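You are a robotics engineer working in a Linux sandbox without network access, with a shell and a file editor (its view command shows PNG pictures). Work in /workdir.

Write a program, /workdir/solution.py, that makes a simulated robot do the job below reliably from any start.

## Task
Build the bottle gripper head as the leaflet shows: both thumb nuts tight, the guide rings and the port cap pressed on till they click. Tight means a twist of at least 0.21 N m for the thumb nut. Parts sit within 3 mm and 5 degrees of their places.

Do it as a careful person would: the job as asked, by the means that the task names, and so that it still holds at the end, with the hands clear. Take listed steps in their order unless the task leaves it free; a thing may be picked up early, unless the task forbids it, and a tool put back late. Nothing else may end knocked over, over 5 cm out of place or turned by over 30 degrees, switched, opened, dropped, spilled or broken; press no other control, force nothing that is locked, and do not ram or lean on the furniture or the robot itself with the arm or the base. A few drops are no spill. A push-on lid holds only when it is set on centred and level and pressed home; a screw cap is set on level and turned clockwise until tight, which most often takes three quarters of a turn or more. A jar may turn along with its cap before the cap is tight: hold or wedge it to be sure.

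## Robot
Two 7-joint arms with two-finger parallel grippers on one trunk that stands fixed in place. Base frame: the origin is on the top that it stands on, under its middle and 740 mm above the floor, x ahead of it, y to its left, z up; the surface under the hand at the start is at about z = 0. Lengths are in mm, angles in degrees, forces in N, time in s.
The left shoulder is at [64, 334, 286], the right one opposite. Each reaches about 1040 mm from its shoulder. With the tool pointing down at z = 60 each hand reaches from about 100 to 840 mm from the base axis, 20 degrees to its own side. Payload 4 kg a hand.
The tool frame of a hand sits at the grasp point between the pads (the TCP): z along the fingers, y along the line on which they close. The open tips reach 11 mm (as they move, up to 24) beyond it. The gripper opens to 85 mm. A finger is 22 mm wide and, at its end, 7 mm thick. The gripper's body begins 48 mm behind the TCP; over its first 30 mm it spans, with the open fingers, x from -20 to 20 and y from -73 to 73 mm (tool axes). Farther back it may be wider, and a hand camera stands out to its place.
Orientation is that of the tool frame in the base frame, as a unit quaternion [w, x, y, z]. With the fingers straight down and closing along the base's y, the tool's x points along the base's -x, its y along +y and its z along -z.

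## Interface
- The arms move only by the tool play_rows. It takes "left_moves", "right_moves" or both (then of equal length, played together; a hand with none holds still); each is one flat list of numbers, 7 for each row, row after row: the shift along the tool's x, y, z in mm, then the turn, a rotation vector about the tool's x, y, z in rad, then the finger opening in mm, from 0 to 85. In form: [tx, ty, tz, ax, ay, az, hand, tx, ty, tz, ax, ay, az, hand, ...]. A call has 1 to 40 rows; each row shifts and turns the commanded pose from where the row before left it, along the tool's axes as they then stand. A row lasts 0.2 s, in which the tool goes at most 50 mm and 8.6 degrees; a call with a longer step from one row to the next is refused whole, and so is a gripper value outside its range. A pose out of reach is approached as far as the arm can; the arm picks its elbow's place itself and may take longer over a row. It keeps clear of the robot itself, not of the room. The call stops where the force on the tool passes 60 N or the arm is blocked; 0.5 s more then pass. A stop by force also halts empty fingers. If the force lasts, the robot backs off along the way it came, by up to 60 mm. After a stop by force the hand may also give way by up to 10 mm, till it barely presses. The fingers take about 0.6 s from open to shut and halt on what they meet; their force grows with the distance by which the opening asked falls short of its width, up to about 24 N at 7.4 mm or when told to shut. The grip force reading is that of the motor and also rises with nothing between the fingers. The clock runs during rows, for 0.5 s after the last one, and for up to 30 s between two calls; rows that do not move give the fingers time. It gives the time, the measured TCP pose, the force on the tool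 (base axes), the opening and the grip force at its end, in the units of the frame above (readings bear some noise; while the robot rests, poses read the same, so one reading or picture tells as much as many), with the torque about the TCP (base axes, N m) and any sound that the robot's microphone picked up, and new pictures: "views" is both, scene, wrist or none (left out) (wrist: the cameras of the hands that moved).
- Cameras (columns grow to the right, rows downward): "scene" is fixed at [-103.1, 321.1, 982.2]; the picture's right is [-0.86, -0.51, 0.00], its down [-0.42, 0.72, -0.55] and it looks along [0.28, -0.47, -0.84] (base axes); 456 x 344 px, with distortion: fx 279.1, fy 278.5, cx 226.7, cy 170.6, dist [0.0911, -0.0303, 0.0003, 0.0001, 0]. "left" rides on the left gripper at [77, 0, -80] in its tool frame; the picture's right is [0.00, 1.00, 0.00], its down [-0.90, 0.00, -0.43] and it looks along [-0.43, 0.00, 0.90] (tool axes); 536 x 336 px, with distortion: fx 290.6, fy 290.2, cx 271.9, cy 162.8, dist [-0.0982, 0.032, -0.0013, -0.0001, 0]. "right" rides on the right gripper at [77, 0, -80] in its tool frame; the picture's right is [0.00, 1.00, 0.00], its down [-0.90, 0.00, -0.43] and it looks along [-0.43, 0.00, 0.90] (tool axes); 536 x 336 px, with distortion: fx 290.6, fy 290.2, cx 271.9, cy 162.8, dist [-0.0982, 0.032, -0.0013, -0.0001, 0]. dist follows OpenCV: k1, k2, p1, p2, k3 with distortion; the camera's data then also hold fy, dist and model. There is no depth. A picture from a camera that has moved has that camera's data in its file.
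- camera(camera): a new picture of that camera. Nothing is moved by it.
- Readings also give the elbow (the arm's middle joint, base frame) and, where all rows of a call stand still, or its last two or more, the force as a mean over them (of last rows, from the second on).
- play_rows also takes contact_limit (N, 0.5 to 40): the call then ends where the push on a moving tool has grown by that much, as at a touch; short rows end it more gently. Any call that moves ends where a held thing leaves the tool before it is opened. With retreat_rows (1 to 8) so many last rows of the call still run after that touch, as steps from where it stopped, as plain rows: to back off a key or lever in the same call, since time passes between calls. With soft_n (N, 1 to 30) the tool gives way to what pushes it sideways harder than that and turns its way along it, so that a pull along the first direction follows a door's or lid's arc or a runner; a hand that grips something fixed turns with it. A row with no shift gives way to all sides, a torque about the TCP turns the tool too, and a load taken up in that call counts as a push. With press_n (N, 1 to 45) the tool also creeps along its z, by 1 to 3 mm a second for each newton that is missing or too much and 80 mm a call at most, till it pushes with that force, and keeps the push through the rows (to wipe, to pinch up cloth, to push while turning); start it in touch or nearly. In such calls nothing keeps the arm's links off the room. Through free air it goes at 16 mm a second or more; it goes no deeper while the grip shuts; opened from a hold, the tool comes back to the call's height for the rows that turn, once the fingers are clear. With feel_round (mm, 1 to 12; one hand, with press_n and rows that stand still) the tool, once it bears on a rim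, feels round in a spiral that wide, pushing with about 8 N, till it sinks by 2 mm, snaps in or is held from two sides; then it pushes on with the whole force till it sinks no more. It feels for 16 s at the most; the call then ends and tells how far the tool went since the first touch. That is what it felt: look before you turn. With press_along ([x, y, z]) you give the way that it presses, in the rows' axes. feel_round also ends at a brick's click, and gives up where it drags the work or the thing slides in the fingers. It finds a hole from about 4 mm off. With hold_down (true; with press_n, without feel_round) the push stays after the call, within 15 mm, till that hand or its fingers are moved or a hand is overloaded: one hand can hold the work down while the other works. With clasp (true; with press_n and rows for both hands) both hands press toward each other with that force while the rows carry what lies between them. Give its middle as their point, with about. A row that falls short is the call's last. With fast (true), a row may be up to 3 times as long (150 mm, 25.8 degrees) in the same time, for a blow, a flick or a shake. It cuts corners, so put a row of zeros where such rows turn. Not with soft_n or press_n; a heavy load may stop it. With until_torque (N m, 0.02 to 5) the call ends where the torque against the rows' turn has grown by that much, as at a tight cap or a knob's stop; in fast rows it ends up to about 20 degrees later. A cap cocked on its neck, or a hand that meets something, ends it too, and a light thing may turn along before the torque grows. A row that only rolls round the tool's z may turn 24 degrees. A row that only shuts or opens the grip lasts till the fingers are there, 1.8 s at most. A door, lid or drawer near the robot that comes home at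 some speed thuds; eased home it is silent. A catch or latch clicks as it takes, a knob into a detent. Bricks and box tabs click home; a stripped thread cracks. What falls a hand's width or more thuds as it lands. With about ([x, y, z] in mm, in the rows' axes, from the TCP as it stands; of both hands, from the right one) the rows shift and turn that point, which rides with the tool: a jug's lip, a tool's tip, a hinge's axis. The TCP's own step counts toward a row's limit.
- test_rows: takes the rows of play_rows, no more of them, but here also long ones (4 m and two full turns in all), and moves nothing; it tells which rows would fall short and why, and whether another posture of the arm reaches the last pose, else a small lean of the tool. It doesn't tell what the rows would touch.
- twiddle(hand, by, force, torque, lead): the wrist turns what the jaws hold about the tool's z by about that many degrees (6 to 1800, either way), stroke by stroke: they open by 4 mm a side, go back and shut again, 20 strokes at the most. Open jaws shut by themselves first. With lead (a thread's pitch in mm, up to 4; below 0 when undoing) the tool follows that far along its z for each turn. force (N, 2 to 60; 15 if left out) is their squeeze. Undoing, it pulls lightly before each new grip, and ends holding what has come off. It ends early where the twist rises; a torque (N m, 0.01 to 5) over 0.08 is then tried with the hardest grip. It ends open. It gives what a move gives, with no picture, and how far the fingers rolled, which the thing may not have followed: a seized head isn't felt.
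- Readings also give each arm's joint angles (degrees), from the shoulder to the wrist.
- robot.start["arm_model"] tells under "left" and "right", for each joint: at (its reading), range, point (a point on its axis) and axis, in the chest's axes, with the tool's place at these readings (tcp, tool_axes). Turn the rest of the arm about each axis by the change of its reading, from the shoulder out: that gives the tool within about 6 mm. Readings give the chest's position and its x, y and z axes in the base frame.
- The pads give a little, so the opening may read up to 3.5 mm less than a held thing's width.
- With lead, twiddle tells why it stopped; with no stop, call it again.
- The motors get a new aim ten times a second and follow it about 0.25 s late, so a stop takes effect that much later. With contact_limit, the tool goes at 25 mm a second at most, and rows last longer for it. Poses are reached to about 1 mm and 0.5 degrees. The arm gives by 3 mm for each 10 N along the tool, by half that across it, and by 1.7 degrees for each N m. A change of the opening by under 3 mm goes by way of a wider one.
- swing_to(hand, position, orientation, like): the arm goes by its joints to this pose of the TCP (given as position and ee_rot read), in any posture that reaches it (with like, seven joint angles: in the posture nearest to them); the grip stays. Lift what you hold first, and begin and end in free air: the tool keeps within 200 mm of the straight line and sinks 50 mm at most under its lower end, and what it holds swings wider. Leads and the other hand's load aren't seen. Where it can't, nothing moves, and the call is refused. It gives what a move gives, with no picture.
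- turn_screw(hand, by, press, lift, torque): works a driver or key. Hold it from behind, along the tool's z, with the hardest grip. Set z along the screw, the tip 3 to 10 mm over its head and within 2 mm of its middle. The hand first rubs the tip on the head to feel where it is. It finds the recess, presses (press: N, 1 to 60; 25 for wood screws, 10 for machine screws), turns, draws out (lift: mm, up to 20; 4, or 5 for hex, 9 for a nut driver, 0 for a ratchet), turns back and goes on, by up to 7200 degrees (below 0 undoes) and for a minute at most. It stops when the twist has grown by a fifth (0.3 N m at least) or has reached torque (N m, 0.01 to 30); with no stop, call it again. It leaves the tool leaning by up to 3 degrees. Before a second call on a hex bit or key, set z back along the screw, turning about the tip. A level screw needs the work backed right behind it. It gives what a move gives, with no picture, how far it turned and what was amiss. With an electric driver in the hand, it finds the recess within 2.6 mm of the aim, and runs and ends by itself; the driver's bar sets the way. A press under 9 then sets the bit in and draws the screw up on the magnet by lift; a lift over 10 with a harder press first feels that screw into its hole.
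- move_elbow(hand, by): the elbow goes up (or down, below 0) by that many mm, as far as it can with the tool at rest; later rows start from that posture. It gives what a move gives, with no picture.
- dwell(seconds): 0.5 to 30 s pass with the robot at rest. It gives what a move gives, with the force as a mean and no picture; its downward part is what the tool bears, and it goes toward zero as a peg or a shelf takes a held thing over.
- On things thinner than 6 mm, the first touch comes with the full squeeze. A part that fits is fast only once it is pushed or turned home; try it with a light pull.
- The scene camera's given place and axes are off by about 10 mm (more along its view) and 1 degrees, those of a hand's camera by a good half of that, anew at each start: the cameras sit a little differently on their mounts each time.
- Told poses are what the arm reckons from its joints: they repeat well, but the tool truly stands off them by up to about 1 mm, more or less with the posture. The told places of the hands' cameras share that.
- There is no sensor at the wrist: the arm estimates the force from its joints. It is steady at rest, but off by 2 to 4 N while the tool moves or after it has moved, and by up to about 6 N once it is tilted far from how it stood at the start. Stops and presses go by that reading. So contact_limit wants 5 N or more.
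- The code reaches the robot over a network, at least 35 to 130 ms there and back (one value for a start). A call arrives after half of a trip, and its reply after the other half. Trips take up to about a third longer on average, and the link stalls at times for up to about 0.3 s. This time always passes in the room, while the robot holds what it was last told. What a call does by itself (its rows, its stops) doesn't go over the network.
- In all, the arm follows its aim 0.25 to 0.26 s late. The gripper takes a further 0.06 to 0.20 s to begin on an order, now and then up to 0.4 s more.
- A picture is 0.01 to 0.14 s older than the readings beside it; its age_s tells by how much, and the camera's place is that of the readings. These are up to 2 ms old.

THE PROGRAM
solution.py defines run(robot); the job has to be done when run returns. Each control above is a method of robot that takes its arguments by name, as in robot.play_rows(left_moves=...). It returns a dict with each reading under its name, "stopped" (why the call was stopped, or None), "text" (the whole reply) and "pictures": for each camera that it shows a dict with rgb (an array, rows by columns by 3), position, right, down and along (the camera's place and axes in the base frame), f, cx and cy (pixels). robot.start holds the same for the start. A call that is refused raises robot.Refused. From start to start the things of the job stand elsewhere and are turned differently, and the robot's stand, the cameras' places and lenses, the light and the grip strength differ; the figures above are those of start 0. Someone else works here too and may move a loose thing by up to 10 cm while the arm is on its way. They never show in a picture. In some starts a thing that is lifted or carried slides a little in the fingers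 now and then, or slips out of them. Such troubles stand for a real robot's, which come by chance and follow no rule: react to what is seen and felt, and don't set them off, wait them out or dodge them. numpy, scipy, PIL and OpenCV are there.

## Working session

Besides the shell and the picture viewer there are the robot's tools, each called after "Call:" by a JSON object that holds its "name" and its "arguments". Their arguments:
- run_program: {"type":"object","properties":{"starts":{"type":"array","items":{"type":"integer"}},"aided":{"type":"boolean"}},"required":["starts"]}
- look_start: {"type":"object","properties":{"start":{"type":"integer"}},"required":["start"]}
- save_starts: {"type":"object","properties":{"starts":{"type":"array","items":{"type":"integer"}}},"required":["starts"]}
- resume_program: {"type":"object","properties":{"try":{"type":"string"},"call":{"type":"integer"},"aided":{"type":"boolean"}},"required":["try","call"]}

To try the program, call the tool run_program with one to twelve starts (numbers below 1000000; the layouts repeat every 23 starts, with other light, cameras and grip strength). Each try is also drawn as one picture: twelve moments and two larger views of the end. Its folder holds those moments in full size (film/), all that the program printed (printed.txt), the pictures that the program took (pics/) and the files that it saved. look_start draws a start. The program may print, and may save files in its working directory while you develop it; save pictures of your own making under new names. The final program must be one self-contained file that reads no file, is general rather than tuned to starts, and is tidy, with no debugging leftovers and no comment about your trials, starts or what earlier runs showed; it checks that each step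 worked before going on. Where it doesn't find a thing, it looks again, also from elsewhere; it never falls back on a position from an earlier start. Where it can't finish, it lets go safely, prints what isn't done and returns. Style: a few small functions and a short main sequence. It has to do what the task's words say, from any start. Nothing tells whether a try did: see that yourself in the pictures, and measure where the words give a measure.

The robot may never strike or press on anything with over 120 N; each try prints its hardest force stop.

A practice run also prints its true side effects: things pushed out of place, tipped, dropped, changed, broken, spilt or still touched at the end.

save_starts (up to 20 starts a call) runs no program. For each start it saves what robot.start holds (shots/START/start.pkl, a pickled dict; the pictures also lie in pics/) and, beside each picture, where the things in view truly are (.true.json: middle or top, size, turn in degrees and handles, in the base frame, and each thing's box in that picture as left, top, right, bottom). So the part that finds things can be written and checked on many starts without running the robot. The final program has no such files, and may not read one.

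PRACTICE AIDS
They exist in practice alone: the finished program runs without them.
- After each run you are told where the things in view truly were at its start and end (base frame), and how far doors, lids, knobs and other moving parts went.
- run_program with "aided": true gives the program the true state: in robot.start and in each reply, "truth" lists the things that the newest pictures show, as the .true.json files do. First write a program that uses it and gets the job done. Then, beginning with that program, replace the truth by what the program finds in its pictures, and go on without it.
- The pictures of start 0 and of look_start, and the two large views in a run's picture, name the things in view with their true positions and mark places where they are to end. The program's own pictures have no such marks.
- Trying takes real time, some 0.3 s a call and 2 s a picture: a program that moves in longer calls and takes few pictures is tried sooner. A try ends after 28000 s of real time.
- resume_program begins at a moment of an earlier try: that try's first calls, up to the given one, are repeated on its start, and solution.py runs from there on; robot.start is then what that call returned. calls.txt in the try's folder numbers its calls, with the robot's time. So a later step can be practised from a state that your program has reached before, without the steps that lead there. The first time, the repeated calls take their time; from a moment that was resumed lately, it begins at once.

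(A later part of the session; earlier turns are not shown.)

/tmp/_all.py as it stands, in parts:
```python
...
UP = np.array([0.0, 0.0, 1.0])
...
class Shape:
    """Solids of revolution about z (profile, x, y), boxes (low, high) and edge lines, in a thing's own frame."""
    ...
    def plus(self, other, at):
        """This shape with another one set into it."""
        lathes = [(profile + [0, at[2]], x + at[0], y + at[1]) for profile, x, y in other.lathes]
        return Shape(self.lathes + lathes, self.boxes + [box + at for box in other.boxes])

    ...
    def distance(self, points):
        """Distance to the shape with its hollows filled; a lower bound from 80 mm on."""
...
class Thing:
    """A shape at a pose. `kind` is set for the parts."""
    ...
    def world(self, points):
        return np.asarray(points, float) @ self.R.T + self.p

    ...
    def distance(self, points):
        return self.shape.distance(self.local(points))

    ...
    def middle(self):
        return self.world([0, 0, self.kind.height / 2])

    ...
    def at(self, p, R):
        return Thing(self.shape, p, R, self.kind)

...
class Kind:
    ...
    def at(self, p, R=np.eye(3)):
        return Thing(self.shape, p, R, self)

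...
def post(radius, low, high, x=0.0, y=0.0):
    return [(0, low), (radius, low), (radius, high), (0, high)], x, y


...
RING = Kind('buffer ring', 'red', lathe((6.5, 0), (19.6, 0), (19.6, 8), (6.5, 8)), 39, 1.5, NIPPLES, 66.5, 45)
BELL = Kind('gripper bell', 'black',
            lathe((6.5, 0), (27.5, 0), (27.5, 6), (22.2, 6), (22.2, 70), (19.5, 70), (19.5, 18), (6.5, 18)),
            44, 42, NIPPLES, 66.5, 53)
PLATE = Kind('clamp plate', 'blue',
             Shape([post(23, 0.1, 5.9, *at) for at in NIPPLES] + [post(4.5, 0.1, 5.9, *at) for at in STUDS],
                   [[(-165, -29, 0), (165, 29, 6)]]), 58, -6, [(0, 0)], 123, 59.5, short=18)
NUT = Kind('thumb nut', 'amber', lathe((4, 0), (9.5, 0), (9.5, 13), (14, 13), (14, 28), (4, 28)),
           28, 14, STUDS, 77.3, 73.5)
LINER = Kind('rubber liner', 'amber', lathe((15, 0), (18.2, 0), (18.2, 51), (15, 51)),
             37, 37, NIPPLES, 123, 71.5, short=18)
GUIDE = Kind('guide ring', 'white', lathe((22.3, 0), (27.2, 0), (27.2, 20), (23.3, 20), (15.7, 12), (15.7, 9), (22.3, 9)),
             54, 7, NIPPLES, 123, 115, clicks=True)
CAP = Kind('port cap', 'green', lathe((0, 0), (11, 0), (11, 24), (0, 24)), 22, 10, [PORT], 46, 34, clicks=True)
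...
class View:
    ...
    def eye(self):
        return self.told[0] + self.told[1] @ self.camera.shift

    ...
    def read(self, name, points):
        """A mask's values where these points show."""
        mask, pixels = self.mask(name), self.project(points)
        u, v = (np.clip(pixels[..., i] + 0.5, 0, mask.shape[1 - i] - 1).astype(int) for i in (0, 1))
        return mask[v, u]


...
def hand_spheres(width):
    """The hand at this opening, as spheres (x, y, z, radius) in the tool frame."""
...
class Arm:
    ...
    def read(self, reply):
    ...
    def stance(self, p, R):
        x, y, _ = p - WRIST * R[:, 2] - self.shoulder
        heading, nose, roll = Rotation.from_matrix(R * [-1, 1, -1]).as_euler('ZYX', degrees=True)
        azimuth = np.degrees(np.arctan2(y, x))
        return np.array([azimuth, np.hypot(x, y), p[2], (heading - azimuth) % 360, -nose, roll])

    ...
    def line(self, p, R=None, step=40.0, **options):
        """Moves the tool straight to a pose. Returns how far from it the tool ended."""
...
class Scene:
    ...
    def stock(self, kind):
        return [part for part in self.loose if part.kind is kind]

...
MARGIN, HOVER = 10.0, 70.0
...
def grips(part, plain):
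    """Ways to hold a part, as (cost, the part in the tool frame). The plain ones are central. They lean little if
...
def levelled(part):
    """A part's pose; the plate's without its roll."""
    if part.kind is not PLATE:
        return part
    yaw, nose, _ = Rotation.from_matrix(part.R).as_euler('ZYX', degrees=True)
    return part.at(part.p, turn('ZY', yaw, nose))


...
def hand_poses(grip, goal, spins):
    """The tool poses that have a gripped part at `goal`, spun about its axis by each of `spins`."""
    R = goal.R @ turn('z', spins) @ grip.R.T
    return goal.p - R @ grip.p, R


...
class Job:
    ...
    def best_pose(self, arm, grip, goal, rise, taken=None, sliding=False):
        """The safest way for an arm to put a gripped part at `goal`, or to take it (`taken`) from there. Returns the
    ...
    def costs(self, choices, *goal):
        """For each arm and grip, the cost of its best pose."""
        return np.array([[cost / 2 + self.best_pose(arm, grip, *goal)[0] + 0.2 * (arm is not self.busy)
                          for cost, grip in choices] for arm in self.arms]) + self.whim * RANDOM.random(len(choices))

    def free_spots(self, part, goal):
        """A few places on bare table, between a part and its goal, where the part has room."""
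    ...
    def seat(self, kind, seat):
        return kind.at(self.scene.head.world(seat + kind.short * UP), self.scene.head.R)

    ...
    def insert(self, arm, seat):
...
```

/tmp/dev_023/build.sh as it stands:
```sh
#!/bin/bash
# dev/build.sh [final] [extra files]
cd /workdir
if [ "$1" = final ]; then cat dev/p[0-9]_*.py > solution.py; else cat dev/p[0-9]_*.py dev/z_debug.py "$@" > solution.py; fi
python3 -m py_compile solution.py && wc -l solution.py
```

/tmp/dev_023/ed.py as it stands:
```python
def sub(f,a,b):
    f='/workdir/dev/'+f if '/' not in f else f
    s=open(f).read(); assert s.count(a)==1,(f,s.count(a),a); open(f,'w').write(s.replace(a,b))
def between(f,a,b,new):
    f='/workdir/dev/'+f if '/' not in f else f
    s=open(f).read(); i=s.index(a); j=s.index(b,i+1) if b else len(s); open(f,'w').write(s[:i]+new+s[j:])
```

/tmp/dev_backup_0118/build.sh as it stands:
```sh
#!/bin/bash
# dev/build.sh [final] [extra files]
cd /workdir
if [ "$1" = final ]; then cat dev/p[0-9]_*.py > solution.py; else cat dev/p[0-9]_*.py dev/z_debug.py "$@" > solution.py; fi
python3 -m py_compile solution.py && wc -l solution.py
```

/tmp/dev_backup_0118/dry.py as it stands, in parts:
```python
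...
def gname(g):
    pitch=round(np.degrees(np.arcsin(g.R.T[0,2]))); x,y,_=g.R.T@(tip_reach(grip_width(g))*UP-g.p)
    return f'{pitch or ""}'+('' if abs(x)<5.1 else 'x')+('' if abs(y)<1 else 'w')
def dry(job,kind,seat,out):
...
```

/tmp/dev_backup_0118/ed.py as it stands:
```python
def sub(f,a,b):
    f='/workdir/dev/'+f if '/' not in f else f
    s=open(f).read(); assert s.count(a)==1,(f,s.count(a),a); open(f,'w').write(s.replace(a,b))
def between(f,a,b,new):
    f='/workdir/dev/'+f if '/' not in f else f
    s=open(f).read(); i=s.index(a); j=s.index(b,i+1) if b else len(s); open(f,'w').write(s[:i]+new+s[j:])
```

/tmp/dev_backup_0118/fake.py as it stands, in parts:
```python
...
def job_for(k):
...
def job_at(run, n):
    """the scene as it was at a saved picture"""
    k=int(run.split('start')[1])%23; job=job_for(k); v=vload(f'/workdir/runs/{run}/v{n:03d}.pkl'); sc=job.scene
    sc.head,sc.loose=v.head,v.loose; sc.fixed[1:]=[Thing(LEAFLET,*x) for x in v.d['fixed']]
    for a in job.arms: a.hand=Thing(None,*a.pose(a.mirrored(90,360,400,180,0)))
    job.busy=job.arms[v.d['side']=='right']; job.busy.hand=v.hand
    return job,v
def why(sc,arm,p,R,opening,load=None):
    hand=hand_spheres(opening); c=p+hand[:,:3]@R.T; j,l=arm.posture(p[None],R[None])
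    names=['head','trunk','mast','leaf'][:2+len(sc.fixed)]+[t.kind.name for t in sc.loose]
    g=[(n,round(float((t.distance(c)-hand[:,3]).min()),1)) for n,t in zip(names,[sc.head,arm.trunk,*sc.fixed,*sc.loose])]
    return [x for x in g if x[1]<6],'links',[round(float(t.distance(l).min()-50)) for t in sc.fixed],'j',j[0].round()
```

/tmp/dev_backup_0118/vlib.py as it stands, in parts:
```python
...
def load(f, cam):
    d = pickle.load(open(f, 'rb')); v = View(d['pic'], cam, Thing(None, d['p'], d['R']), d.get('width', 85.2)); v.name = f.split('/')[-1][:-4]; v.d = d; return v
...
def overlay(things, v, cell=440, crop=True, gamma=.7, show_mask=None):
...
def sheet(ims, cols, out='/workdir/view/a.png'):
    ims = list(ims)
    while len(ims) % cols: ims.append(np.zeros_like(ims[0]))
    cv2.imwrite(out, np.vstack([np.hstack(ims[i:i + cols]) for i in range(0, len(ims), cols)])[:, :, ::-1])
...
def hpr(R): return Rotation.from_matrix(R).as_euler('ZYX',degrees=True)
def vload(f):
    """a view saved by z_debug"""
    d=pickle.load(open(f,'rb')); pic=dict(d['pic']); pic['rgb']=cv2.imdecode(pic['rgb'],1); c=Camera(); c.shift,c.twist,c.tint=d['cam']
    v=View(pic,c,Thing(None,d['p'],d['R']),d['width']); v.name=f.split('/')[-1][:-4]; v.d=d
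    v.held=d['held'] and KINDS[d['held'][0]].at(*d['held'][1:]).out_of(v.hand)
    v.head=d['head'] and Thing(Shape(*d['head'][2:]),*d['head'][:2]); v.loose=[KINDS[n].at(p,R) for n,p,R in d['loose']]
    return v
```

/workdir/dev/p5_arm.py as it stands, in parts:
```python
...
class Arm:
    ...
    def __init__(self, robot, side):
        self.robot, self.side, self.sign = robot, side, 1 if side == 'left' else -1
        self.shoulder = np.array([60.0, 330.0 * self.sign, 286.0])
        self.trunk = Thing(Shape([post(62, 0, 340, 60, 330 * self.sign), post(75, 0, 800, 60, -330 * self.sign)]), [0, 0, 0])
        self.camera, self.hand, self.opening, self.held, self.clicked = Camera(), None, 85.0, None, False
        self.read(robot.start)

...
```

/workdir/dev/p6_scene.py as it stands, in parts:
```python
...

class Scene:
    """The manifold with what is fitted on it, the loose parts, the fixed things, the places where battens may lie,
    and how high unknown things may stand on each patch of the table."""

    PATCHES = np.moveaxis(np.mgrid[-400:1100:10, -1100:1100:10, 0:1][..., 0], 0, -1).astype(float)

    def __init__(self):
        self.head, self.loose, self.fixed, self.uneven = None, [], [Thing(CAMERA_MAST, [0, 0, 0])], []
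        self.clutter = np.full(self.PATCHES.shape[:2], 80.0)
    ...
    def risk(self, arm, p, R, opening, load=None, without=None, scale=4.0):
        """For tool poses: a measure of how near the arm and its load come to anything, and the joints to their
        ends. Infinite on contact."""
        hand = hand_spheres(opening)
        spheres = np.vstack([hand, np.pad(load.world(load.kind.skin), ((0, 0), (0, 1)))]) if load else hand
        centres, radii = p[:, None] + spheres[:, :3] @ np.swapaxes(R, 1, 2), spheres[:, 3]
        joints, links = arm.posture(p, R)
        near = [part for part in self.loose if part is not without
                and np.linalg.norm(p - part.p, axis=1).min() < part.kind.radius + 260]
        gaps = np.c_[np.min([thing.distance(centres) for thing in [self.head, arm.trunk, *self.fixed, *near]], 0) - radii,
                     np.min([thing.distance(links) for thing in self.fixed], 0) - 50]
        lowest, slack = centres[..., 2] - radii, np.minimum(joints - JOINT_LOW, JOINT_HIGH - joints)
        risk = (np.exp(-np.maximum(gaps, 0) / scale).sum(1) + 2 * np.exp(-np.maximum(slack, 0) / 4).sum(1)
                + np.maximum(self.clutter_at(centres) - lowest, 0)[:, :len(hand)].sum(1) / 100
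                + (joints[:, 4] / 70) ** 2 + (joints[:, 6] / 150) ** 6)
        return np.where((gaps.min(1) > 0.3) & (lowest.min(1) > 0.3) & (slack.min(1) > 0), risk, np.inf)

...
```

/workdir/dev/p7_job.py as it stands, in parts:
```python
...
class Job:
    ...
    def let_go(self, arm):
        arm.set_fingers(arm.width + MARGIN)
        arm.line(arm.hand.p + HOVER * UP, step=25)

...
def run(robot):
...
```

View /workdir/view/a.png

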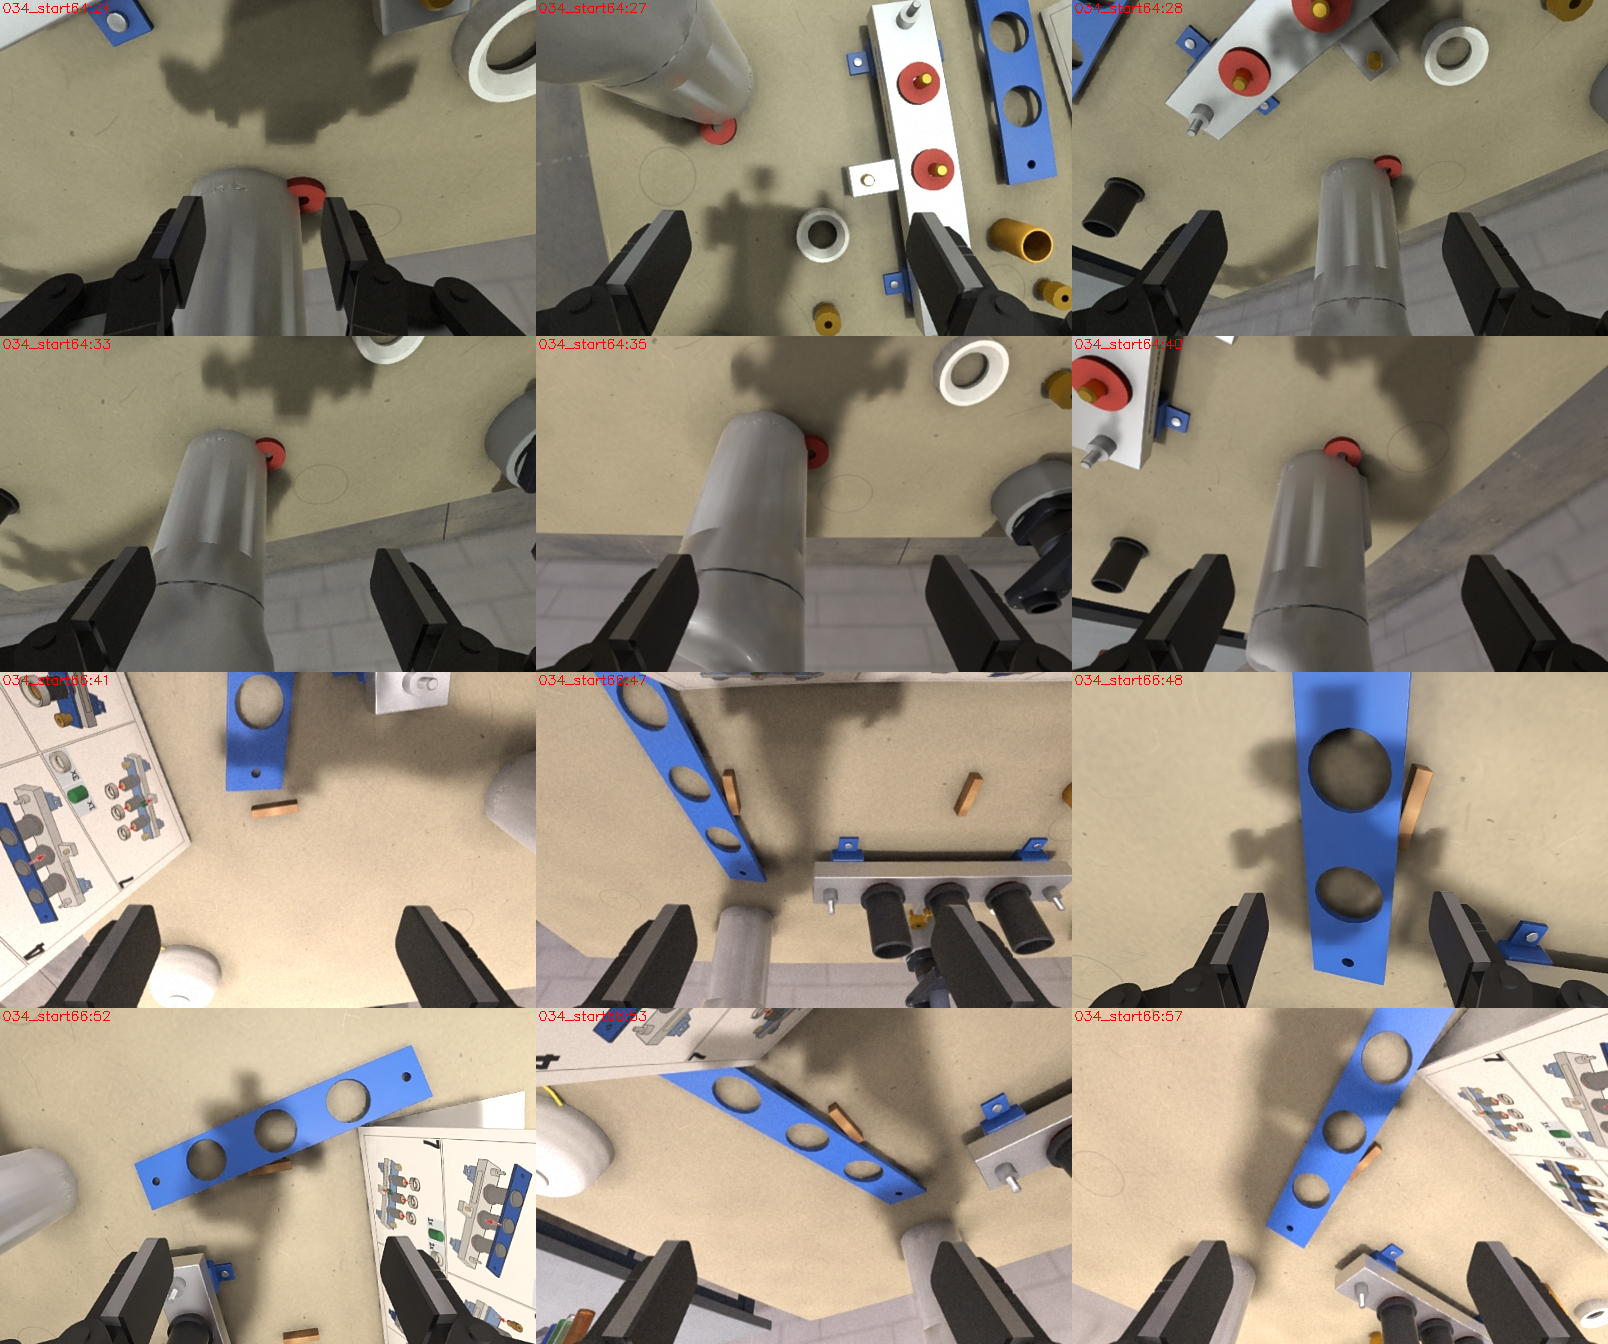

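```bash
cd /workdir; cat > /tmp/t17.py <<'E'
exec(open('dev/vlib.py').read())
ims=[]
prof=[(0,0),(46,0),(46,50),(46,100),(46,150),(46,200),(46,250),(0,250)]
t=Thing(Shape([(prof,0,0)]),[60,330,0])
for a in sys.argv[1:]:
    r,n=a.split(':'); v=vload(f'runs/{r}/v{int(n):03d}.pkl'); print(a,v.d['side'],v.eye.round()); ims.append(overlay([t],v,800,False))
sheet(ims,2)
E
python3 /tmp/t17.py 034_start64:27 034_start64:28 034_start64:35 034_start64:40 034_start66:47 034_start66:52; python3 - <<'E'
import pickle,glob
f=sorted(glob.glob('/workdir/shots/*/start.pkl'))
for x in f[:6]:
    d=pickle.load(open(x,'rb')); print(x,[ (s,[round(v,1) for v in d['arm_model'][s]['joints'][0]['point']]) if 'joints' in d['arm_model'][s] else d['arm_model'][s].keys() for s in ('left','right')], d.get('chest position'))
E
```

```text
034_start64:27 right [147. 228. 321.]
034_start64:28 right [301. 149. 261.]
034_start64:35 left [246. 282. 253.]
034_start64:40 left [155. 117. 252.]
034_start66:47 left [524. 228. 250.]
034_start66:52 right [362. 388. 322.]
/workdir/shots/0/start.pkl [dict_keys(['at', 'range', 'point', 'axis', 'slides', 'tcp', 'tool_axes']), dict_keys(['at', 'range', 'point', 'axis', 'slides', 'tcp', 'tool_axes'])] [-0.1, 0.0, 286.1]
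/workdir/shots/1/start.pkl [dict_keys(['at', 'range', 'point', 'axis', 'slides', 'tcp', 'tool_axes']), dict_keys(['at', 'range', 'point', 'axis', 'slides', 'tcp', 'tool_axes'])] [0.0, 0.1, 285.8]
/workdir/shots/10/start.pkl [dict_keys(['at', 'range', 'point', 'axis', 'slides', 'tcp', 'tool_axes']), dict_keys(['at', 'range', 'point', 'axis', 'slides', 'tcp', 'tool_axes'])] [-0.0, -0.1, 285.8]
/workdir/shots/11/start.pkl [dict_keys(['at', 'range', 'point', 'axis', 'slides', 'tcp', 'tool_axes']), dict_keys(['at', 'range', 'point', 'axis', 'slides', 'tcp', 'tool_axes'])] [0.2, 0.1, 285.7]
/workdir/shots/12/start.pkl [dict_keys(['at', 'range', 'point', 'axis', 'slides', 'tcp', 'tool_axes']), dict_keys(['at', 'range', 'point', 'axis', 'slides', 'tcp', 'tool_axes'])] [0.0, -0.1, 285.7]
/workdir/shots/13/start.pkl [dict_keys(['at', 'range', 'point', 'axis', 'slides', 'tcp', 'tool_axes']), dict_keys(['at', 'range', 'point', 'axis', 'slides', 'tcp', 'tool_axes'])] [0.1, -0.0, 285.8]
```

View /workdir/view/a.png

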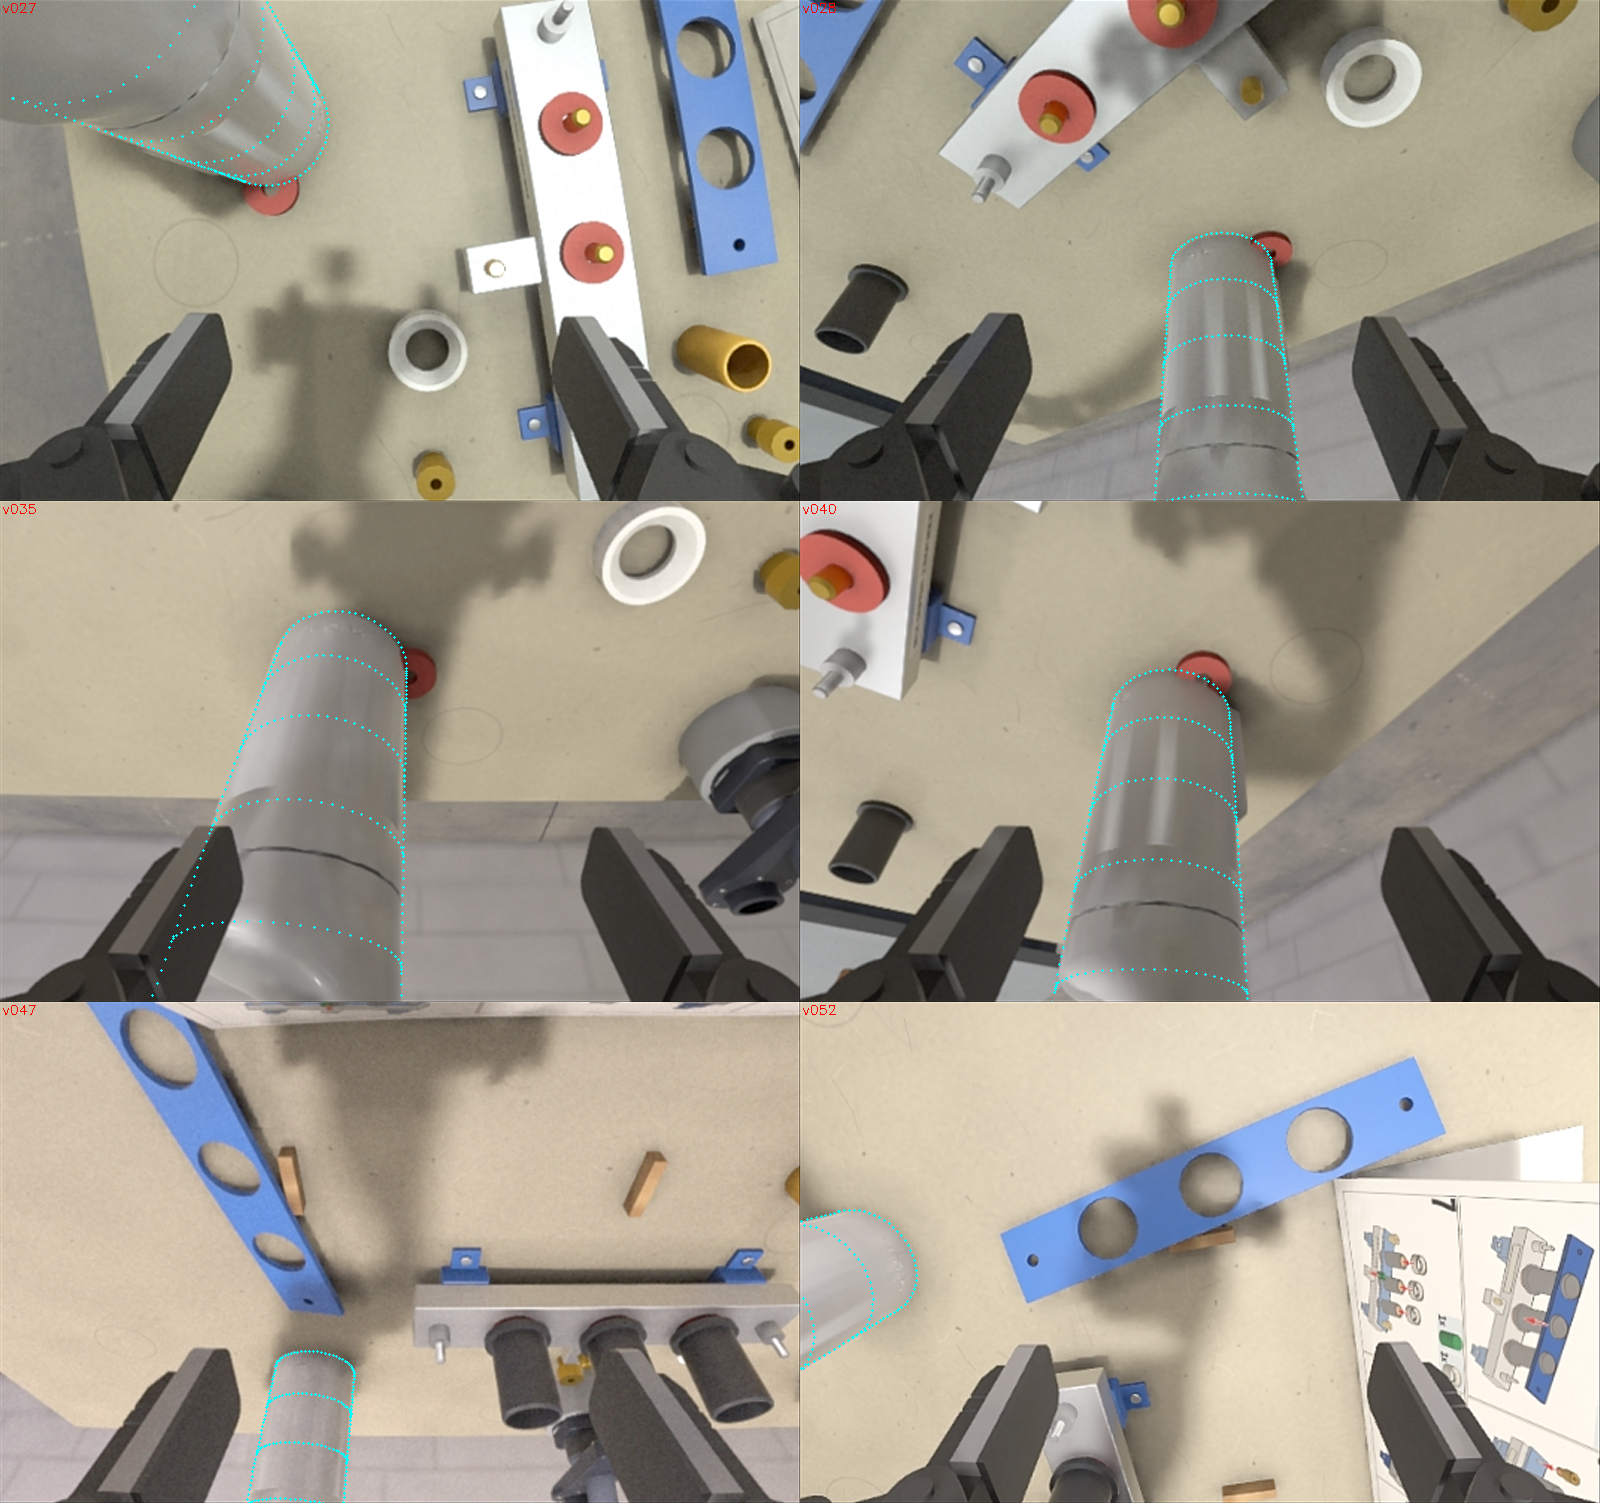

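```bash
cd /workdir; python3 - <<'E'
exec(open('dev/ed.py').read())
sub('p5_arm.py',"""        self.trunk = Thing(Shape([post(62, 0, 340, 60, 330 * self.sign), post(75, 0, 800, 60, -330 * self.sign)]), [0, 0, 0])
""","""        self.trunk = Thing(Shape([post(48, 0, 170), post(62, 170, 340), post(48, 0, 170, 0, -660 * self.sign),
                                  post(75, 170, 800, 0, -660 * self.sign)]), self.shoulder * [1, 1, 0])
""")
E
cat > /tmp/t18.py <<'E'
import warnings; warnings.filterwarnings('ignore')
A=__import__('sys').argv[1:]; del __import__('sys').argv[1:]
exec(open('dev/dry.py').read())
for a in A:
    r,n,kind=a.split(':'); kind=globals()[kind]
    job,v=job_at(r,int(n)); sc=job.scene; out=[]
    print([(t.middle().round(),hpr(t.R).round()) for t in sc.stock(kind)])
    t=time.time(); print(a,dry(job,kind,kind.seats[-1],out),out,'%.0fs'%(time.time()-t))
E
python3 /tmp/t18.py 034_start64:29:RING 034_start66:54:PLATE 034_start66:48:PLATE; grep -h -o "fell short[^|]*\|falls short[^|]*\|itself[^|]*" runs/03*/log.txt | sort | uniq -c | sort -rn | head; grep -h -i "robot itself\|own body\|too close" -r runs/*/log.txt runs/*/printed.txt | cut -c1-400 | head -5
```

```text
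[(array([ 57., 281.,   4.]), array([0., 0., 0.]))]
034_start64:29:RING buf:a buffer ring cannot be gripped where it is [] 5s
[(array([355., 343.,  12.]), array([ 13.,  -0., -15.]))]
034_start66:54:PLATE cla:a clamp plate cannot be gripped where it is [] 2s
[(array([355., 345.,  11.]), array([ 13.,   0., -15.]))]
034_start66:48:PLATE cla:r-7(1,0):r(0,1) [] 5s
      2 fell short of its way
```

```bash
cd /workdir; cat > /tmp/t19.py <<'E'
import warnings; warnings.filterwarnings('ignore')
A=__import__('sys').argv[1:]; del __import__('sys').argv[1:]
exec(open('dev/dry.py').read())
job,v=job_at('034_start64',29); sc=job.scene; part=sc.stock(RING)[0]; sc.loose.remove(part)
arm=job.arms[1]
for c,g in grips(part,False):
    p,R=hand_poses(g,part,RING.spins); best=None
    hand=hand_spheres(49)
    for i in range(len(p)):
        cc=p[i]+UP+hand[:,:3]@R[i].T; gap=(arm.trunk.distance(cc)-hand[:,3]).min(); low=(cc[:,2]-hand[:,3]).min()
        if best is None or gap>best[0]: best=(gap,low,i)
    i=best[2]; print(gname(g),np.round(best,1),arm.stance(p[i],R[i]).round(),why(sc,arm,p[i]+UP,R[i],49), job.best_pose(arm,g,part,HOVER,part,True)[0])
job,v=job_at('034_start66',54); sc=job.scene; part=sc.stock(PLATE)[0]
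print([(t.kind.name,t.middle().round()) for t in sc.loose])
for c,g in grips(part,False)[:9]:
  for arm in job.arms:
    p,R=hand_poses(g,levelled(part),PLATE.spins)
    print(gname(g),arm.side,job.best_pose(arm,g,levelled(part),HOVER,part,True)[0],[why(sc,arm,p[i]+UP,R[i],68) for i in (0,1)])
print(sc.fixed[1].distance(part.world(PLATE.skin)).min(), job.free_spots(part,job.seat(PLATE,PLATE.seats[0])))
E
python3 /tmp/t19.py
```

```text
 [-73.9   4.1   0. ] [ 90. 611.  25. 270.  -0.   0.] ([('trunk', -73.9)], 'links', [75, 353], 'j', array([90., 57.,  0., 68., -0., 55., 90.])) inf
x [-66.4   4.1  27. ] [ 90. 604.  25. 180.  -0.   0.] ([('trunk', -66.4)], 'links', [76, 354], 'j', array([90., 56.,  0., 70., -0., 54., -0.])) inf
x [-66.4   4.1   9. ] [ 90. 604.  25. 360.  -0.   0.] ([('trunk', -66.4)], 'links', [76, 354], 'j', array([ 90.,  56.,   0.,  70.,  -0.,  54., 180.])) inf
7 [-53.8   4.5   5. ] [ 93. 583.  26. 317.   7.   0.] ([('trunk', -53.8)], 'links', [70, 377], 'j', array([ 93.,  54.,   0.,  75.,   7.,  46., 133.])) inf
7x [-54.8   4.5   7. ] [ 91. 580.  26. 339.   7.  -0.] ([('trunk', -54.8)], 'links', [77, 366], 'j', array([ 91.,  54.,   0.,  76.,   4.,  44., 156.])) inf
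7x [-45.4   4.5   9. ] [ 90. 563.  26. 360.   7.   0.] ([('trunk', -45.4)], 'links', [31, 359], 'j', array([ 90.,  52.,   0.,  81.,   0.,  41., 180.])) inf
-7 [-53.8   4.5  23. ] [ 93. 583.  26. 137.  -7.   0.] ([('trunk', -53.8)], 'links', [70, 377], 'j', array([ 93.,  54.,   0.,  75.,   7.,  46., -47.])) inf
-7x [-48.5   4.5  30. ] [ 88. 570.  26. 212.  -7.   0.] ([('trunk', -48.5)], 'links', [69, 337], 'j', array([88., 53.,  0., 79., -5., 43., 36.])) inf
-7x [-55.5   4.5  29. ] [ 89. 580.  26. 201.  -7.   0.] ([('trunk', -55.5)], 'links', [78, 347], 'j', array([89., 54.,  0., 76., -4., 44., 23.])) inf
14 [-38.5   4.8   7. ] [ 93. 541.  27. 337.  14.   0.] ([('trunk', -38.5)], 'links', [36, 384], 'j', array([ 93.,  50.,   0.,  86.,  11.,  31., 148.])) inf
14x [-40.8   4.8   7. ] [ 93. 543.  27. 337.  14.   0.] ([('trunk', -40.8)], 'links', [35, 383], 'j', array([ 93.,  50.,   0.,  85.,  10.,  32., 149.])) inf
-14 [-52.2   4.8  20. ] [ 97. 590.  27. 103. -14.   0.] ([('trunk', -52.2)], 'links', [42, 418], 'j', array([ 97.,  55.,   0.,  74.,  18.,  49., -89.])) inf
-14x [-52.2   4.8  20. ] [ 97. 590.  27. 103. -14.   0.] ([('trunk', -52.2)], 'links', [44, 415], 'j', array([ 97.,  55.,   0.,  74.,  18.,  49., -89.])) inf
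22 [-20.8   5.    9. ] [ 90. 491.  27. 360.  22.   0.] ([('trunk', -20.8)], 'links', [44, 367], 'j', array([ 90.,  47.,   0.,  97.,   1.,  13., 179.])) inf
22x [-23.2   5.    9. ] [ 90. 494.  27. 360.  22.   0.] ([('trunk', -23.2)], 'links', [44, 366], 'j', array([ 90.,  47.,   0.,  97.,   1.,  14., 179.])) inf
-22 [-49.2   5.   27. ] [ 90. 491.  27. 180. -22.   0.] ([('trunk', -49.2)], 'links', [44, 367], 'j', array([90., 47.,  0., 97.,  1., 13., -1.])) inf
-22x [-51.6   5.   27. ] [ 90. 494.  27. 180. -22.   0.] ([('trunk', -51.6)], 'links', [44, 366], 'j', array([90., 47.,  0., 97.,  1., 14., -1.])) inf
33x [-6.3  5.2  9. ] [ 90. 437.  27. 360.  33.   0.] ([('trunk', -6.3)], 'links', [46, 372], 'j', array([  90.,   47.,    0.,  109.,   -2.,   -9., -179.])) inf
-33x [-30.8   5.2  23. ] [104. 491.  27. 126. -33.   0.] ([('trunk', -30.8)], 'links', [0, 435], 'j', array([ 104.,   50.,    0.,   97.,   69.,   28., -115.])) inf
45x [-4.8  5.1  9. ] [ 91. 383.  26. 359.  45.   0.] ([('trunk', -4.8)], 'links', [35, 377], 'j', array([  91.,   50.,    0.,  119.,   -1.,  -34., -180.])) inf
-45x [-10.    5.1  26. ] [ 96. 389.  26. 164. -45.   0.] ([('trunk', -10.0), ('mast', 1.9)], 'links', [8, 414], 'j', array([ 96.,  51.,   0., 118., -21., -34.,   6.])) inf
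[('port cap', array([ 316., -148.,   12.])), ('rubber liner', array([ 167., -328.,   26.])), ('rubber liner', array([348., -77.,  26.])), ('thumb nut', array([  48., -186.,   14.])), ('rubber liner', array([ 251., -234.,   26.])), ('thumb nut', array([89., 40., 14.])), ('guide ring', array([ 381., -206.,   10.])), ('guide ring', array([ 374., -463.,   10.])), ('guide ring', array([131., -97.,  10.])), ('clamp plate', array([355., 343.,  12.]))]
 left inf [([('clamp plate', 4.6)], 'links', [233, 104], 'j', array([ -2.,  33.,   0., 135.,   0.,  12., 169.])), ([('clamp plate', 4.6)], 'links', [233, 104], 'j', array([ -2.,  33.,   0., 135.,   0.,  12., -11.]))]
 right inf [([('clamp plate', 4.6)], 'links', [41, 79], 'j', array([ 66.,  85.,   0.,   2.,   0.,  92., 126.])), ([('clamp plate', 4.6)], 'links', [41, 79], 'j', array([ 66.,  85.,   0.,   2.,   0.,  92., -54.]))]
x left inf [([('clamp plate', 4.6)], 'links', [235, 102], 'j', array([ -4.,  35.,   0., 128.,   0.,  17., 171.])), ([('clamp plate', 4.6)], 'links', [231, 105], 'j', array([ -1.,  32.,   0., 142.,   1.,   5., -13.]))]
x right inf [([('clamp plate', 4.6)], 'links', [51, 46], 'j', array([ 64.,  87.,   0.,   0.,   0.,  93., 129.])), ([('clamp plate', 4.6)], 'links', [70, 114], 'j', array([ 69.,  74.,   0.,  29.,   0.,  77., -56.]))]
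x left inf [([('clamp plate', 4.6)], 'links', [231, 105], 'j', array([ -1.,  32.,   0., 142.,   1.,   5., 167.])), ([('clamp plate', 4.6)], 'links', [235, 102], 'j', array([ -4.,  35.,   0., 128.,   0.,  17.,  -9.]))]
x right inf [([('clamp plate', 4.6)], 'links', [70, 114], 'j', array([ 69.,  74.,   0.,  29.,   0.,  77., 124.])), ([('clamp plate', 4.6)], 'links', [51, 46], 'j', array([ 64.,  87.,   0.,   0.,   0.,  93., -51.]))]
7 left inf [([('clamp plate', 4.7)], 'links', [231, 104], 'j', array([  -1.,   32.,    0.,  142.,  -57.,   -2., -135.])), ([('clamp plate', 4.7)], 'links', [234, 101], 'j', array([ -4.,  35.,   0., 129.,  -3.,  23.,  -7.]))]
7 right inf [([('clamp plate', 4.7)], 'links', [72, 111], 'j', array([ 69.,  75.,   0.,  28.,   6.,  73., 122.])), ([('clamp plate', 4.7)], 'links', [50, 49], 'j', array([ 64.,  87.,   0.,   0.,  -5.,  98., -52.]))]
7x left inf [([('clamp plate', 4.7)], 'links', [233, 103], 'j', array([ -2.,  33.,   0., 135.,  16.,   5., 153.])), ([('clamp plate', 4.7)], 'links', [233, 103], 'j', array([ -2.,  33.,   0., 135.,  -4.,  18.,  -7.]))]
7x right inf [([('clamp plate', 4.7)], 'links', [41, 78], 'j', array([ 66.,  87.,   0.,   0.,   6.,  89., 127.])), ([('clamp plate', 4.7)], 'links', [40, 80], 'j', array([ 66.,  84.,   0.,   5.,  -5.,  95., -54.]))]
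7x left inf [([('clamp plate', 4.7)], 'links', [224, 115], 'j', array([  2.,  32.,   0., 150., -12.,  -9., 178.])), ([('clamp plate', 4.7)], 'links', [236, 98], 'j', array([ -5.,  37.,   0., 120.,  -2.,  29.,  -6.]))]
7x right inf [([('clamp plate', 4.7)], 'links', [50, 149], 'j', array([ 72.,  69.,   0.,  41.,   7.,  67., 118.])), ([('clamp plate', 4.7)], 'links', [60, 70], 'j', array([ 62.,  87.,   0.,   0.,  -5.,  98., -49.]))]
-7 left inf [([('clamp plate', 4.7)], 'links', [234, 101], 'j', array([ -4.,  35.,   0., 129.,  -3.,  23., 173.])), ([('clamp plate', 4.7)], 'links', [231, 104], 'j', array([ -1.,  32.,   0., 142., -57.,  -2.,  45.]))]
-7 right inf [([('clamp plate', 4.7)], 'links', [50, 49], 'j', array([ 64.,  87.,   0.,   0.,  -5.,  98., 128.])), ([('clamp plate', 4.7)], 'links', [72, 111], 'j', array([ 69.,  75.,   0.,  28.,   6.,  73., -58.]))]
-7x left inf [([('clamp plate', 4.7)], 'links', [236, 98], 'j', array([ -5.,  37.,   0., 120.,  -2.,  29., 174.])), ([('clamp plate', 4.7)], 'links', [224, 115], 'j', array([  2.,  32.,   0., 150., -12.,  -9.,  -2.]))]
-7x right inf [([('clamp plate', 4.7)], 'links', [60, 70], 'j', array([ 62.,  87.,   0.,   0.,  -5.,  98., 131.])), ([('clamp plate', 4.7)], 'links', [50, 149], 'j', array([ 72.,  69.,   0.,  41.,   7.,  67., -62.]))]
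-7x left inf [([('clamp plate', 4.7)], 'links', [233, 103], 'j', array([ -2.,  33.,   0., 135.,  -4.,  18., 173.])), ([('clamp plate', 4.7)], 'links', [233, 103], 'j', array([ -2.,  33.,   0., 135.,  16.,   5., -27.]))]
-7x right inf [([('clamp plate', 4.7)], 'links', [40, 80], 'j', array([ 66.,  84.,   0.,   5.,  -5.,  95., 126.])), ([('clamp plate', 4.7)], 'links', [41, 78], 'j', array([ 66.,  87.,   0.,   0.,   6.,  89., -53.]))]
-0.9211452655238155 [<__main__.Thing object at 0x7fa603c18050>, <__main__.Thing object at 0x7fa603e8fcb0>, <__main__.Thing object at 0x7fa603c54f30>]
```

```bash
cd /workdir; python3 - <<'E'
exec(open('dev/ed.py').read())
sub('p6_scene.py',"""        spheres = np.vstack([hand, np.pad(load.world(load.kind.skin), ((0, 0), (0, 1)))]) if load else hand
""","""        spheres = np.vstack([hand, np.insert(load.world(load.kind.skin), 3, -GRAZE, 1)]) if load else hand
""")
sub('p6_scene.py',"""class Scene:""","""GRAZE = 3.0  # a part that lies against something may seem to reach this far into it


class Scene:""")
E
cat > /tmp/mc1.py <<'E'
import warnings; warnings.filterwarnings('ignore')
A=__import__('sys').argv[1:]; del __import__('sys').argv[1:]
exec(open('dev/dry.py').read())
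tot=bad=0
for k in map(int,A):
    job=job_for(k); sc=job.scene; rng=np.random.default_rng(k); parts=[p for p in sc.loose if p.kind is not PLATE]; plate=sc.stock(PLATE); sc.loose=list(plate); sc.clutter[:]=0
    for kind in (RING,BELL,PLATE,NUT,LINER,GUIDE,CAP):
        if kind is PLATE: sc.loose=[]
        for part in [p for p in parts if p.kind is kind]:
            for n in range(3):
                a=rng.uniform(0,2*np.pi); q=kind.at(part.p+rng.uniform(60,100)*np.array([np.cos(a),np.sin(a),0]))
                col=q.p+np.array([2,10,22,35])[:,None]*UP
                if min(t.distance(col).min() for t in sc.fixed+sc.loose+[sc.head])<kind.radius+2: continue
                tot+=1
                if np.isfinite(job.costs(grips(q,True)[:1],q,HOVER,q).min()) or np.isfinite(job.costs(grips(q,False),q,HOVER,q,True).min()): continue
                bad+=1; print(k,kind.name,q.p.round(),'base %.0f mast %.0f head %.0f leaf %.0f'%(min(np.hypot(q.p[0]-60,abs(q.p[1])-330),999),sc.fixed[0].distance(col).min(),sc.head.distance(col).min(),sc.fixed[-1].distance(col).min()),flush=True)
        for seat in kind.seats: sc.head.shape=sc.head.shape.plus(kind.shape,seat)
print(bad,tot)
E
(timeout 560 python3 /tmp/mc1.py 0 2 4 6 8 10 12 14 16 18 20 22 > /tmp/mc_a.txt &  timeout 560 python3 /tmp/mc1.py 1 3 5 7 9 11 13 15 17 19 21 > /tmp/mc_b.txt; wait); cat /tmp/mc_a.txt /tmp/mc_b.txt
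```

```text
0 gripper bell [ 43. 298.   0.] base 37 mast 248 head 330 leaf 478
0 thumb nut [  45. -278.    0.] base 54 mast 228 head 144 leaf 448
2 guide ring [ 106. -299.    0.] base 55 mast 249 head 83 leaf 334
4 guide ring [  98. -322.    0.] base 39 mast 272 head 355 leaf 366
10 buffer ring [ 79. 374.   0.] base 48 mast 324 head 307 leaf 405
10 gripper bell [ 95. 281.   0.] base 60 mast 231 head 214 leaf 312
10 guide ring [  96. -293.    0.] base 52 mast 243 head 93 leaf 378
12 gripper bell [120. 325.   0.] base 60 mast 275 head 258 leaf 388
12 gripper bell [127. 339.   0.] base 67 mast 289 head 272 leaf 382
12 guide ring [ 103. -379.    0.] base 65 mast 329 head 113 leaf 377
12 port cap [ 111. -339.    0.] base 52 mast 289 head 144 leaf 370
14 rubber liner [ 110. -329.    0.] base 50 mast 279 head 102 leaf 388
14 guide ring [ 104. -381.    0.] base 68 mast 331 head 85 leaf 393
16 thumb nut [ 209. -267.    0.] base 162 mast 217 head 18 leaf 255
20 gripper bell [ 88. 331.   0.] base 28 mast 281 head 115 leaf 354
20 gripper bell [109. 293.   0.] base 61 mast 243 head 109 leaf 334
20 gripper bell [ 44. 384.   0.] base 56 mast 334 head 168 leaf 396
22 buffer ring [ 85. 379.   0.] base 55 mast 329 head 312 leaf 255
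22 gripper bell [125. 311.   0.] base 68 mast 261 head 244 leaf 220
1 gripper bell [107. 380.   0.] base 69 mast 330 head 162 leaf 352
7 buffer ring [975.  21.   0.] base 966 mast 905 head 408 leaf 287
11 gripper bell [ 87. 308.   0.] base 35 mast 258 head 191 leaf 326
11 gripper bell [ 97. 321.   0.] base 38 mast 271 head 204 leaf 316
13 rubber liner [ 109. -329.    0.] base 49 mast 279 head 262 leaf 413
15 thumb nut [ 118. -331.    0.] base 58 mast 281 head 93 leaf 362
17 gripper bell [ 78. 393.   0.] base 66 mast 343 head 226 leaf 425
17 guide ring [  51. -264.    0.] base 66 mast 214 head 137 leaf 386
19 gripper bell [ 79. 335.   0.] base 20 mast 285 head 108 leaf 377
19 guide ring [  98. -300.    0.] base 48 mast 250 head 333 leaf 353
10 425
```

```bash
cd /workdir; grep -n "TROUBLE\|MOUNT\|plan ->\|search ->\|picture" runs/034_start63/log.txt | sed -n '/MOUNT (rubber/,/MOUNT (guide/p' | cut -c1-210 | head -50; grep -n "TROUBLE\|MOUNT\|plan ->\|search ->" runs/034_start65/log.txt | sed -n '/MOUNT (guide/,$p' | cut -c1-250
```

```text
535: 946.2 MOUNT (rubber liner, [ 0.   0.  71.5])
536: 946.2    plan -> (<rubber liner [ 380.7 -158.4    0. ] [0. 0. 0.]>, left, <rubber liner [ 0.   0.  60.5] [180.   0. 180.]>, None) cpu 1.8
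540: 951.5    picture v064 #403 pick
548: 960.2    picture v065 #409 insert
558: 968.7    picture v066 #416 shows
561: 968.7 MOUNT (rubber liner, [-82.5   0.   71.5])
562: 968.7    plan -> (<rubber liner [ 424.1 -224.3    0. ] [0. 0. 0.]>, left, <rubber liner [ 0.   0.  60.5] [180.   0. 180.]>, None) cpu 1.0
566: 973.4    picture v067 #419 pick
574: 983.2    picture v068 #425 insert
584: 992.1    picture v069 #432 shows
587: 992.1 MOUNT (rubber liner, [82.5  0.  71.5])
588: 992.1 TROUBLE in plan a rubber liner cannot be gripped where it is
590: 992.1    picture v070 #433 shows
594:1015.3    picture v071 #436 shows
597:1020.9    picture v072 #438 shows
602:1025.0    picture v073 #440 search
604:1028.7    picture v074 #442 search
606:1032.3    picture v075 #444 search
608:1034.4    picture v076 #446 search
609:1034.4    search -> False cpu 1.6
610:1034.4 TROUBLE in plan a rubber liner cannot be gripped where it is
612:1034.4    picture v077 #447 shows
615:1056.8    picture v078 #449 shows
618:1060.0    picture v079 #451 shows
623:1064.6    picture v080 #453 search
625:1069.7    picture v081 #455 search
627:1072.4    picture v082 #457 search
629:1075.3    picture v083 #459 search
630:1075.3    search -> False cpu 1.9
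631:1075.3 TROUBLE in plan a rubber liner cannot be gripped where it is
633:1075.3    picture v084 #460 shows
636:1099.7    picture v085 #462 shows
639:1102.8    picture v086 #464 shows
644:1106.0    picture v087 #466 search
646:1110.5    picture v088 #468 search
648:1113.4    picture v089 #470 search
650:1116.0    picture v090 #472 search
651:1116.0    search -> False cpu 2.5
652:1116.0    plan -> (<rubber liner [216.4 -65.8   0. ] [0. 0. 0.]>, left, <rubber liner [-2.8  0.  62.4] [180.  -7. 180.]>, None) cpu 10.3
656:1132.7    picture v091 #475 pick
664:1143.3    picture v092 #481 insert
674:1152.1    picture v093 #488 shows
677:1152.1 MOUNT (guide ring, [  0   0 115])
581: 968.3 MOUNT (guide ring, [  0   0 115])
582: 968.3    plan -> (<guide ring [ 284.3 -192.2    0. ] [0. 0. 0.]>, left, <guide ring [ 4.5  0.  28.5] [180.  -7. 180.]>, None) cpu 1.0
607: 992.2 MOUNT (guide ring, [-82.5   0.  115. ])
608: 992.2    plan -> (<guide ring [103.4  56.9   0. ] [0. 0. 0.]>, right, <guide ring [ 0.   0.  27.7] [180.   0. 180.]>, None) cpu 0.8
622:1017.6 TROUBLE in insert a guide ring slipped out of the fingers
639:1035.7    search -> True cpu 4.9
640:1035.7    plan -> (<guide ring [ 104.4 -218.5    0. ] [0. 0. 0.]>, left, <guide ring [ 7.2  0.  28.8] [180. -14. 180.]>, None) cpu 7.6
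666:1083.2 MOUNT (guide ring, [ 82.5   0.  115. ])
667:1083.2 TROUBLE in plan a guide ring cannot be gripped where it is
688:1108.8    search -> False cpu 6.9
689:1108.8    plan -> (<guide ring [178.3 145.4  27.2] [164.1  90.    0. ]>, right, <guide ring [10.4  0.  24. ] [180. -45. 180.]>, <guide ring [ 200. -120.    0.] [0. 0. 0.]>) cpu 34.1
706:1180.7    plan -> (<guide ring [ 200. -120.    0.] [0. 0. 0.]>, left, <guide ring [ 0.   0.  27.7] [180.   0. 180.]>, None) cpu 0.3
733:1214.6 MOUNT (port cap, [  0 -62  34])
734:1214.6    plan -> (<port cap [389.6   3.5   0. ] [0. 0. 0.]>, right, <port cap [ 0.   0.  34.8] [180.   0. 180.]>, None) cpu 1.0
```

```bash
cd /workdir; python3 - <<'E'
exec(open('dev/ed.py').read())
between('p7_job.py',"    def finish(self):","\n\ndef run(robot)",'''    def lower(self):
        """Lets go of a part for which no spot was found, on whatever is under it."""
        arm = self.busy
        if arm.held:
            arm.line(arm.hand.p * [1, 1, 0], contact_limit=6)
            self.let_go(arm)

    def finish(self):
        """Lets go of what is still held and takes the hand out of the way."""
        for step in (self.empty_hand, self.lower, self.park) if self.scene.head else ():
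            with contextlib.suppress(Trouble):
                step()
''')
E
python3 /tmp/t18.py 034_start66:54:PLATE 034_start63:70:LINER; dev/build.sh
```

```text
[(array([355., 343.,  12.]), array([ 13.,  -0., -15.]))]
034_start66:54:PLATE cla:r-7(1,0):r(0,1) [] 5s
[(array([217., -67.,  26.]), array([0., 0., 0.]))]
034_start63:70:LINER rub:l(2,1) [] 1s
1425 solution.py
```

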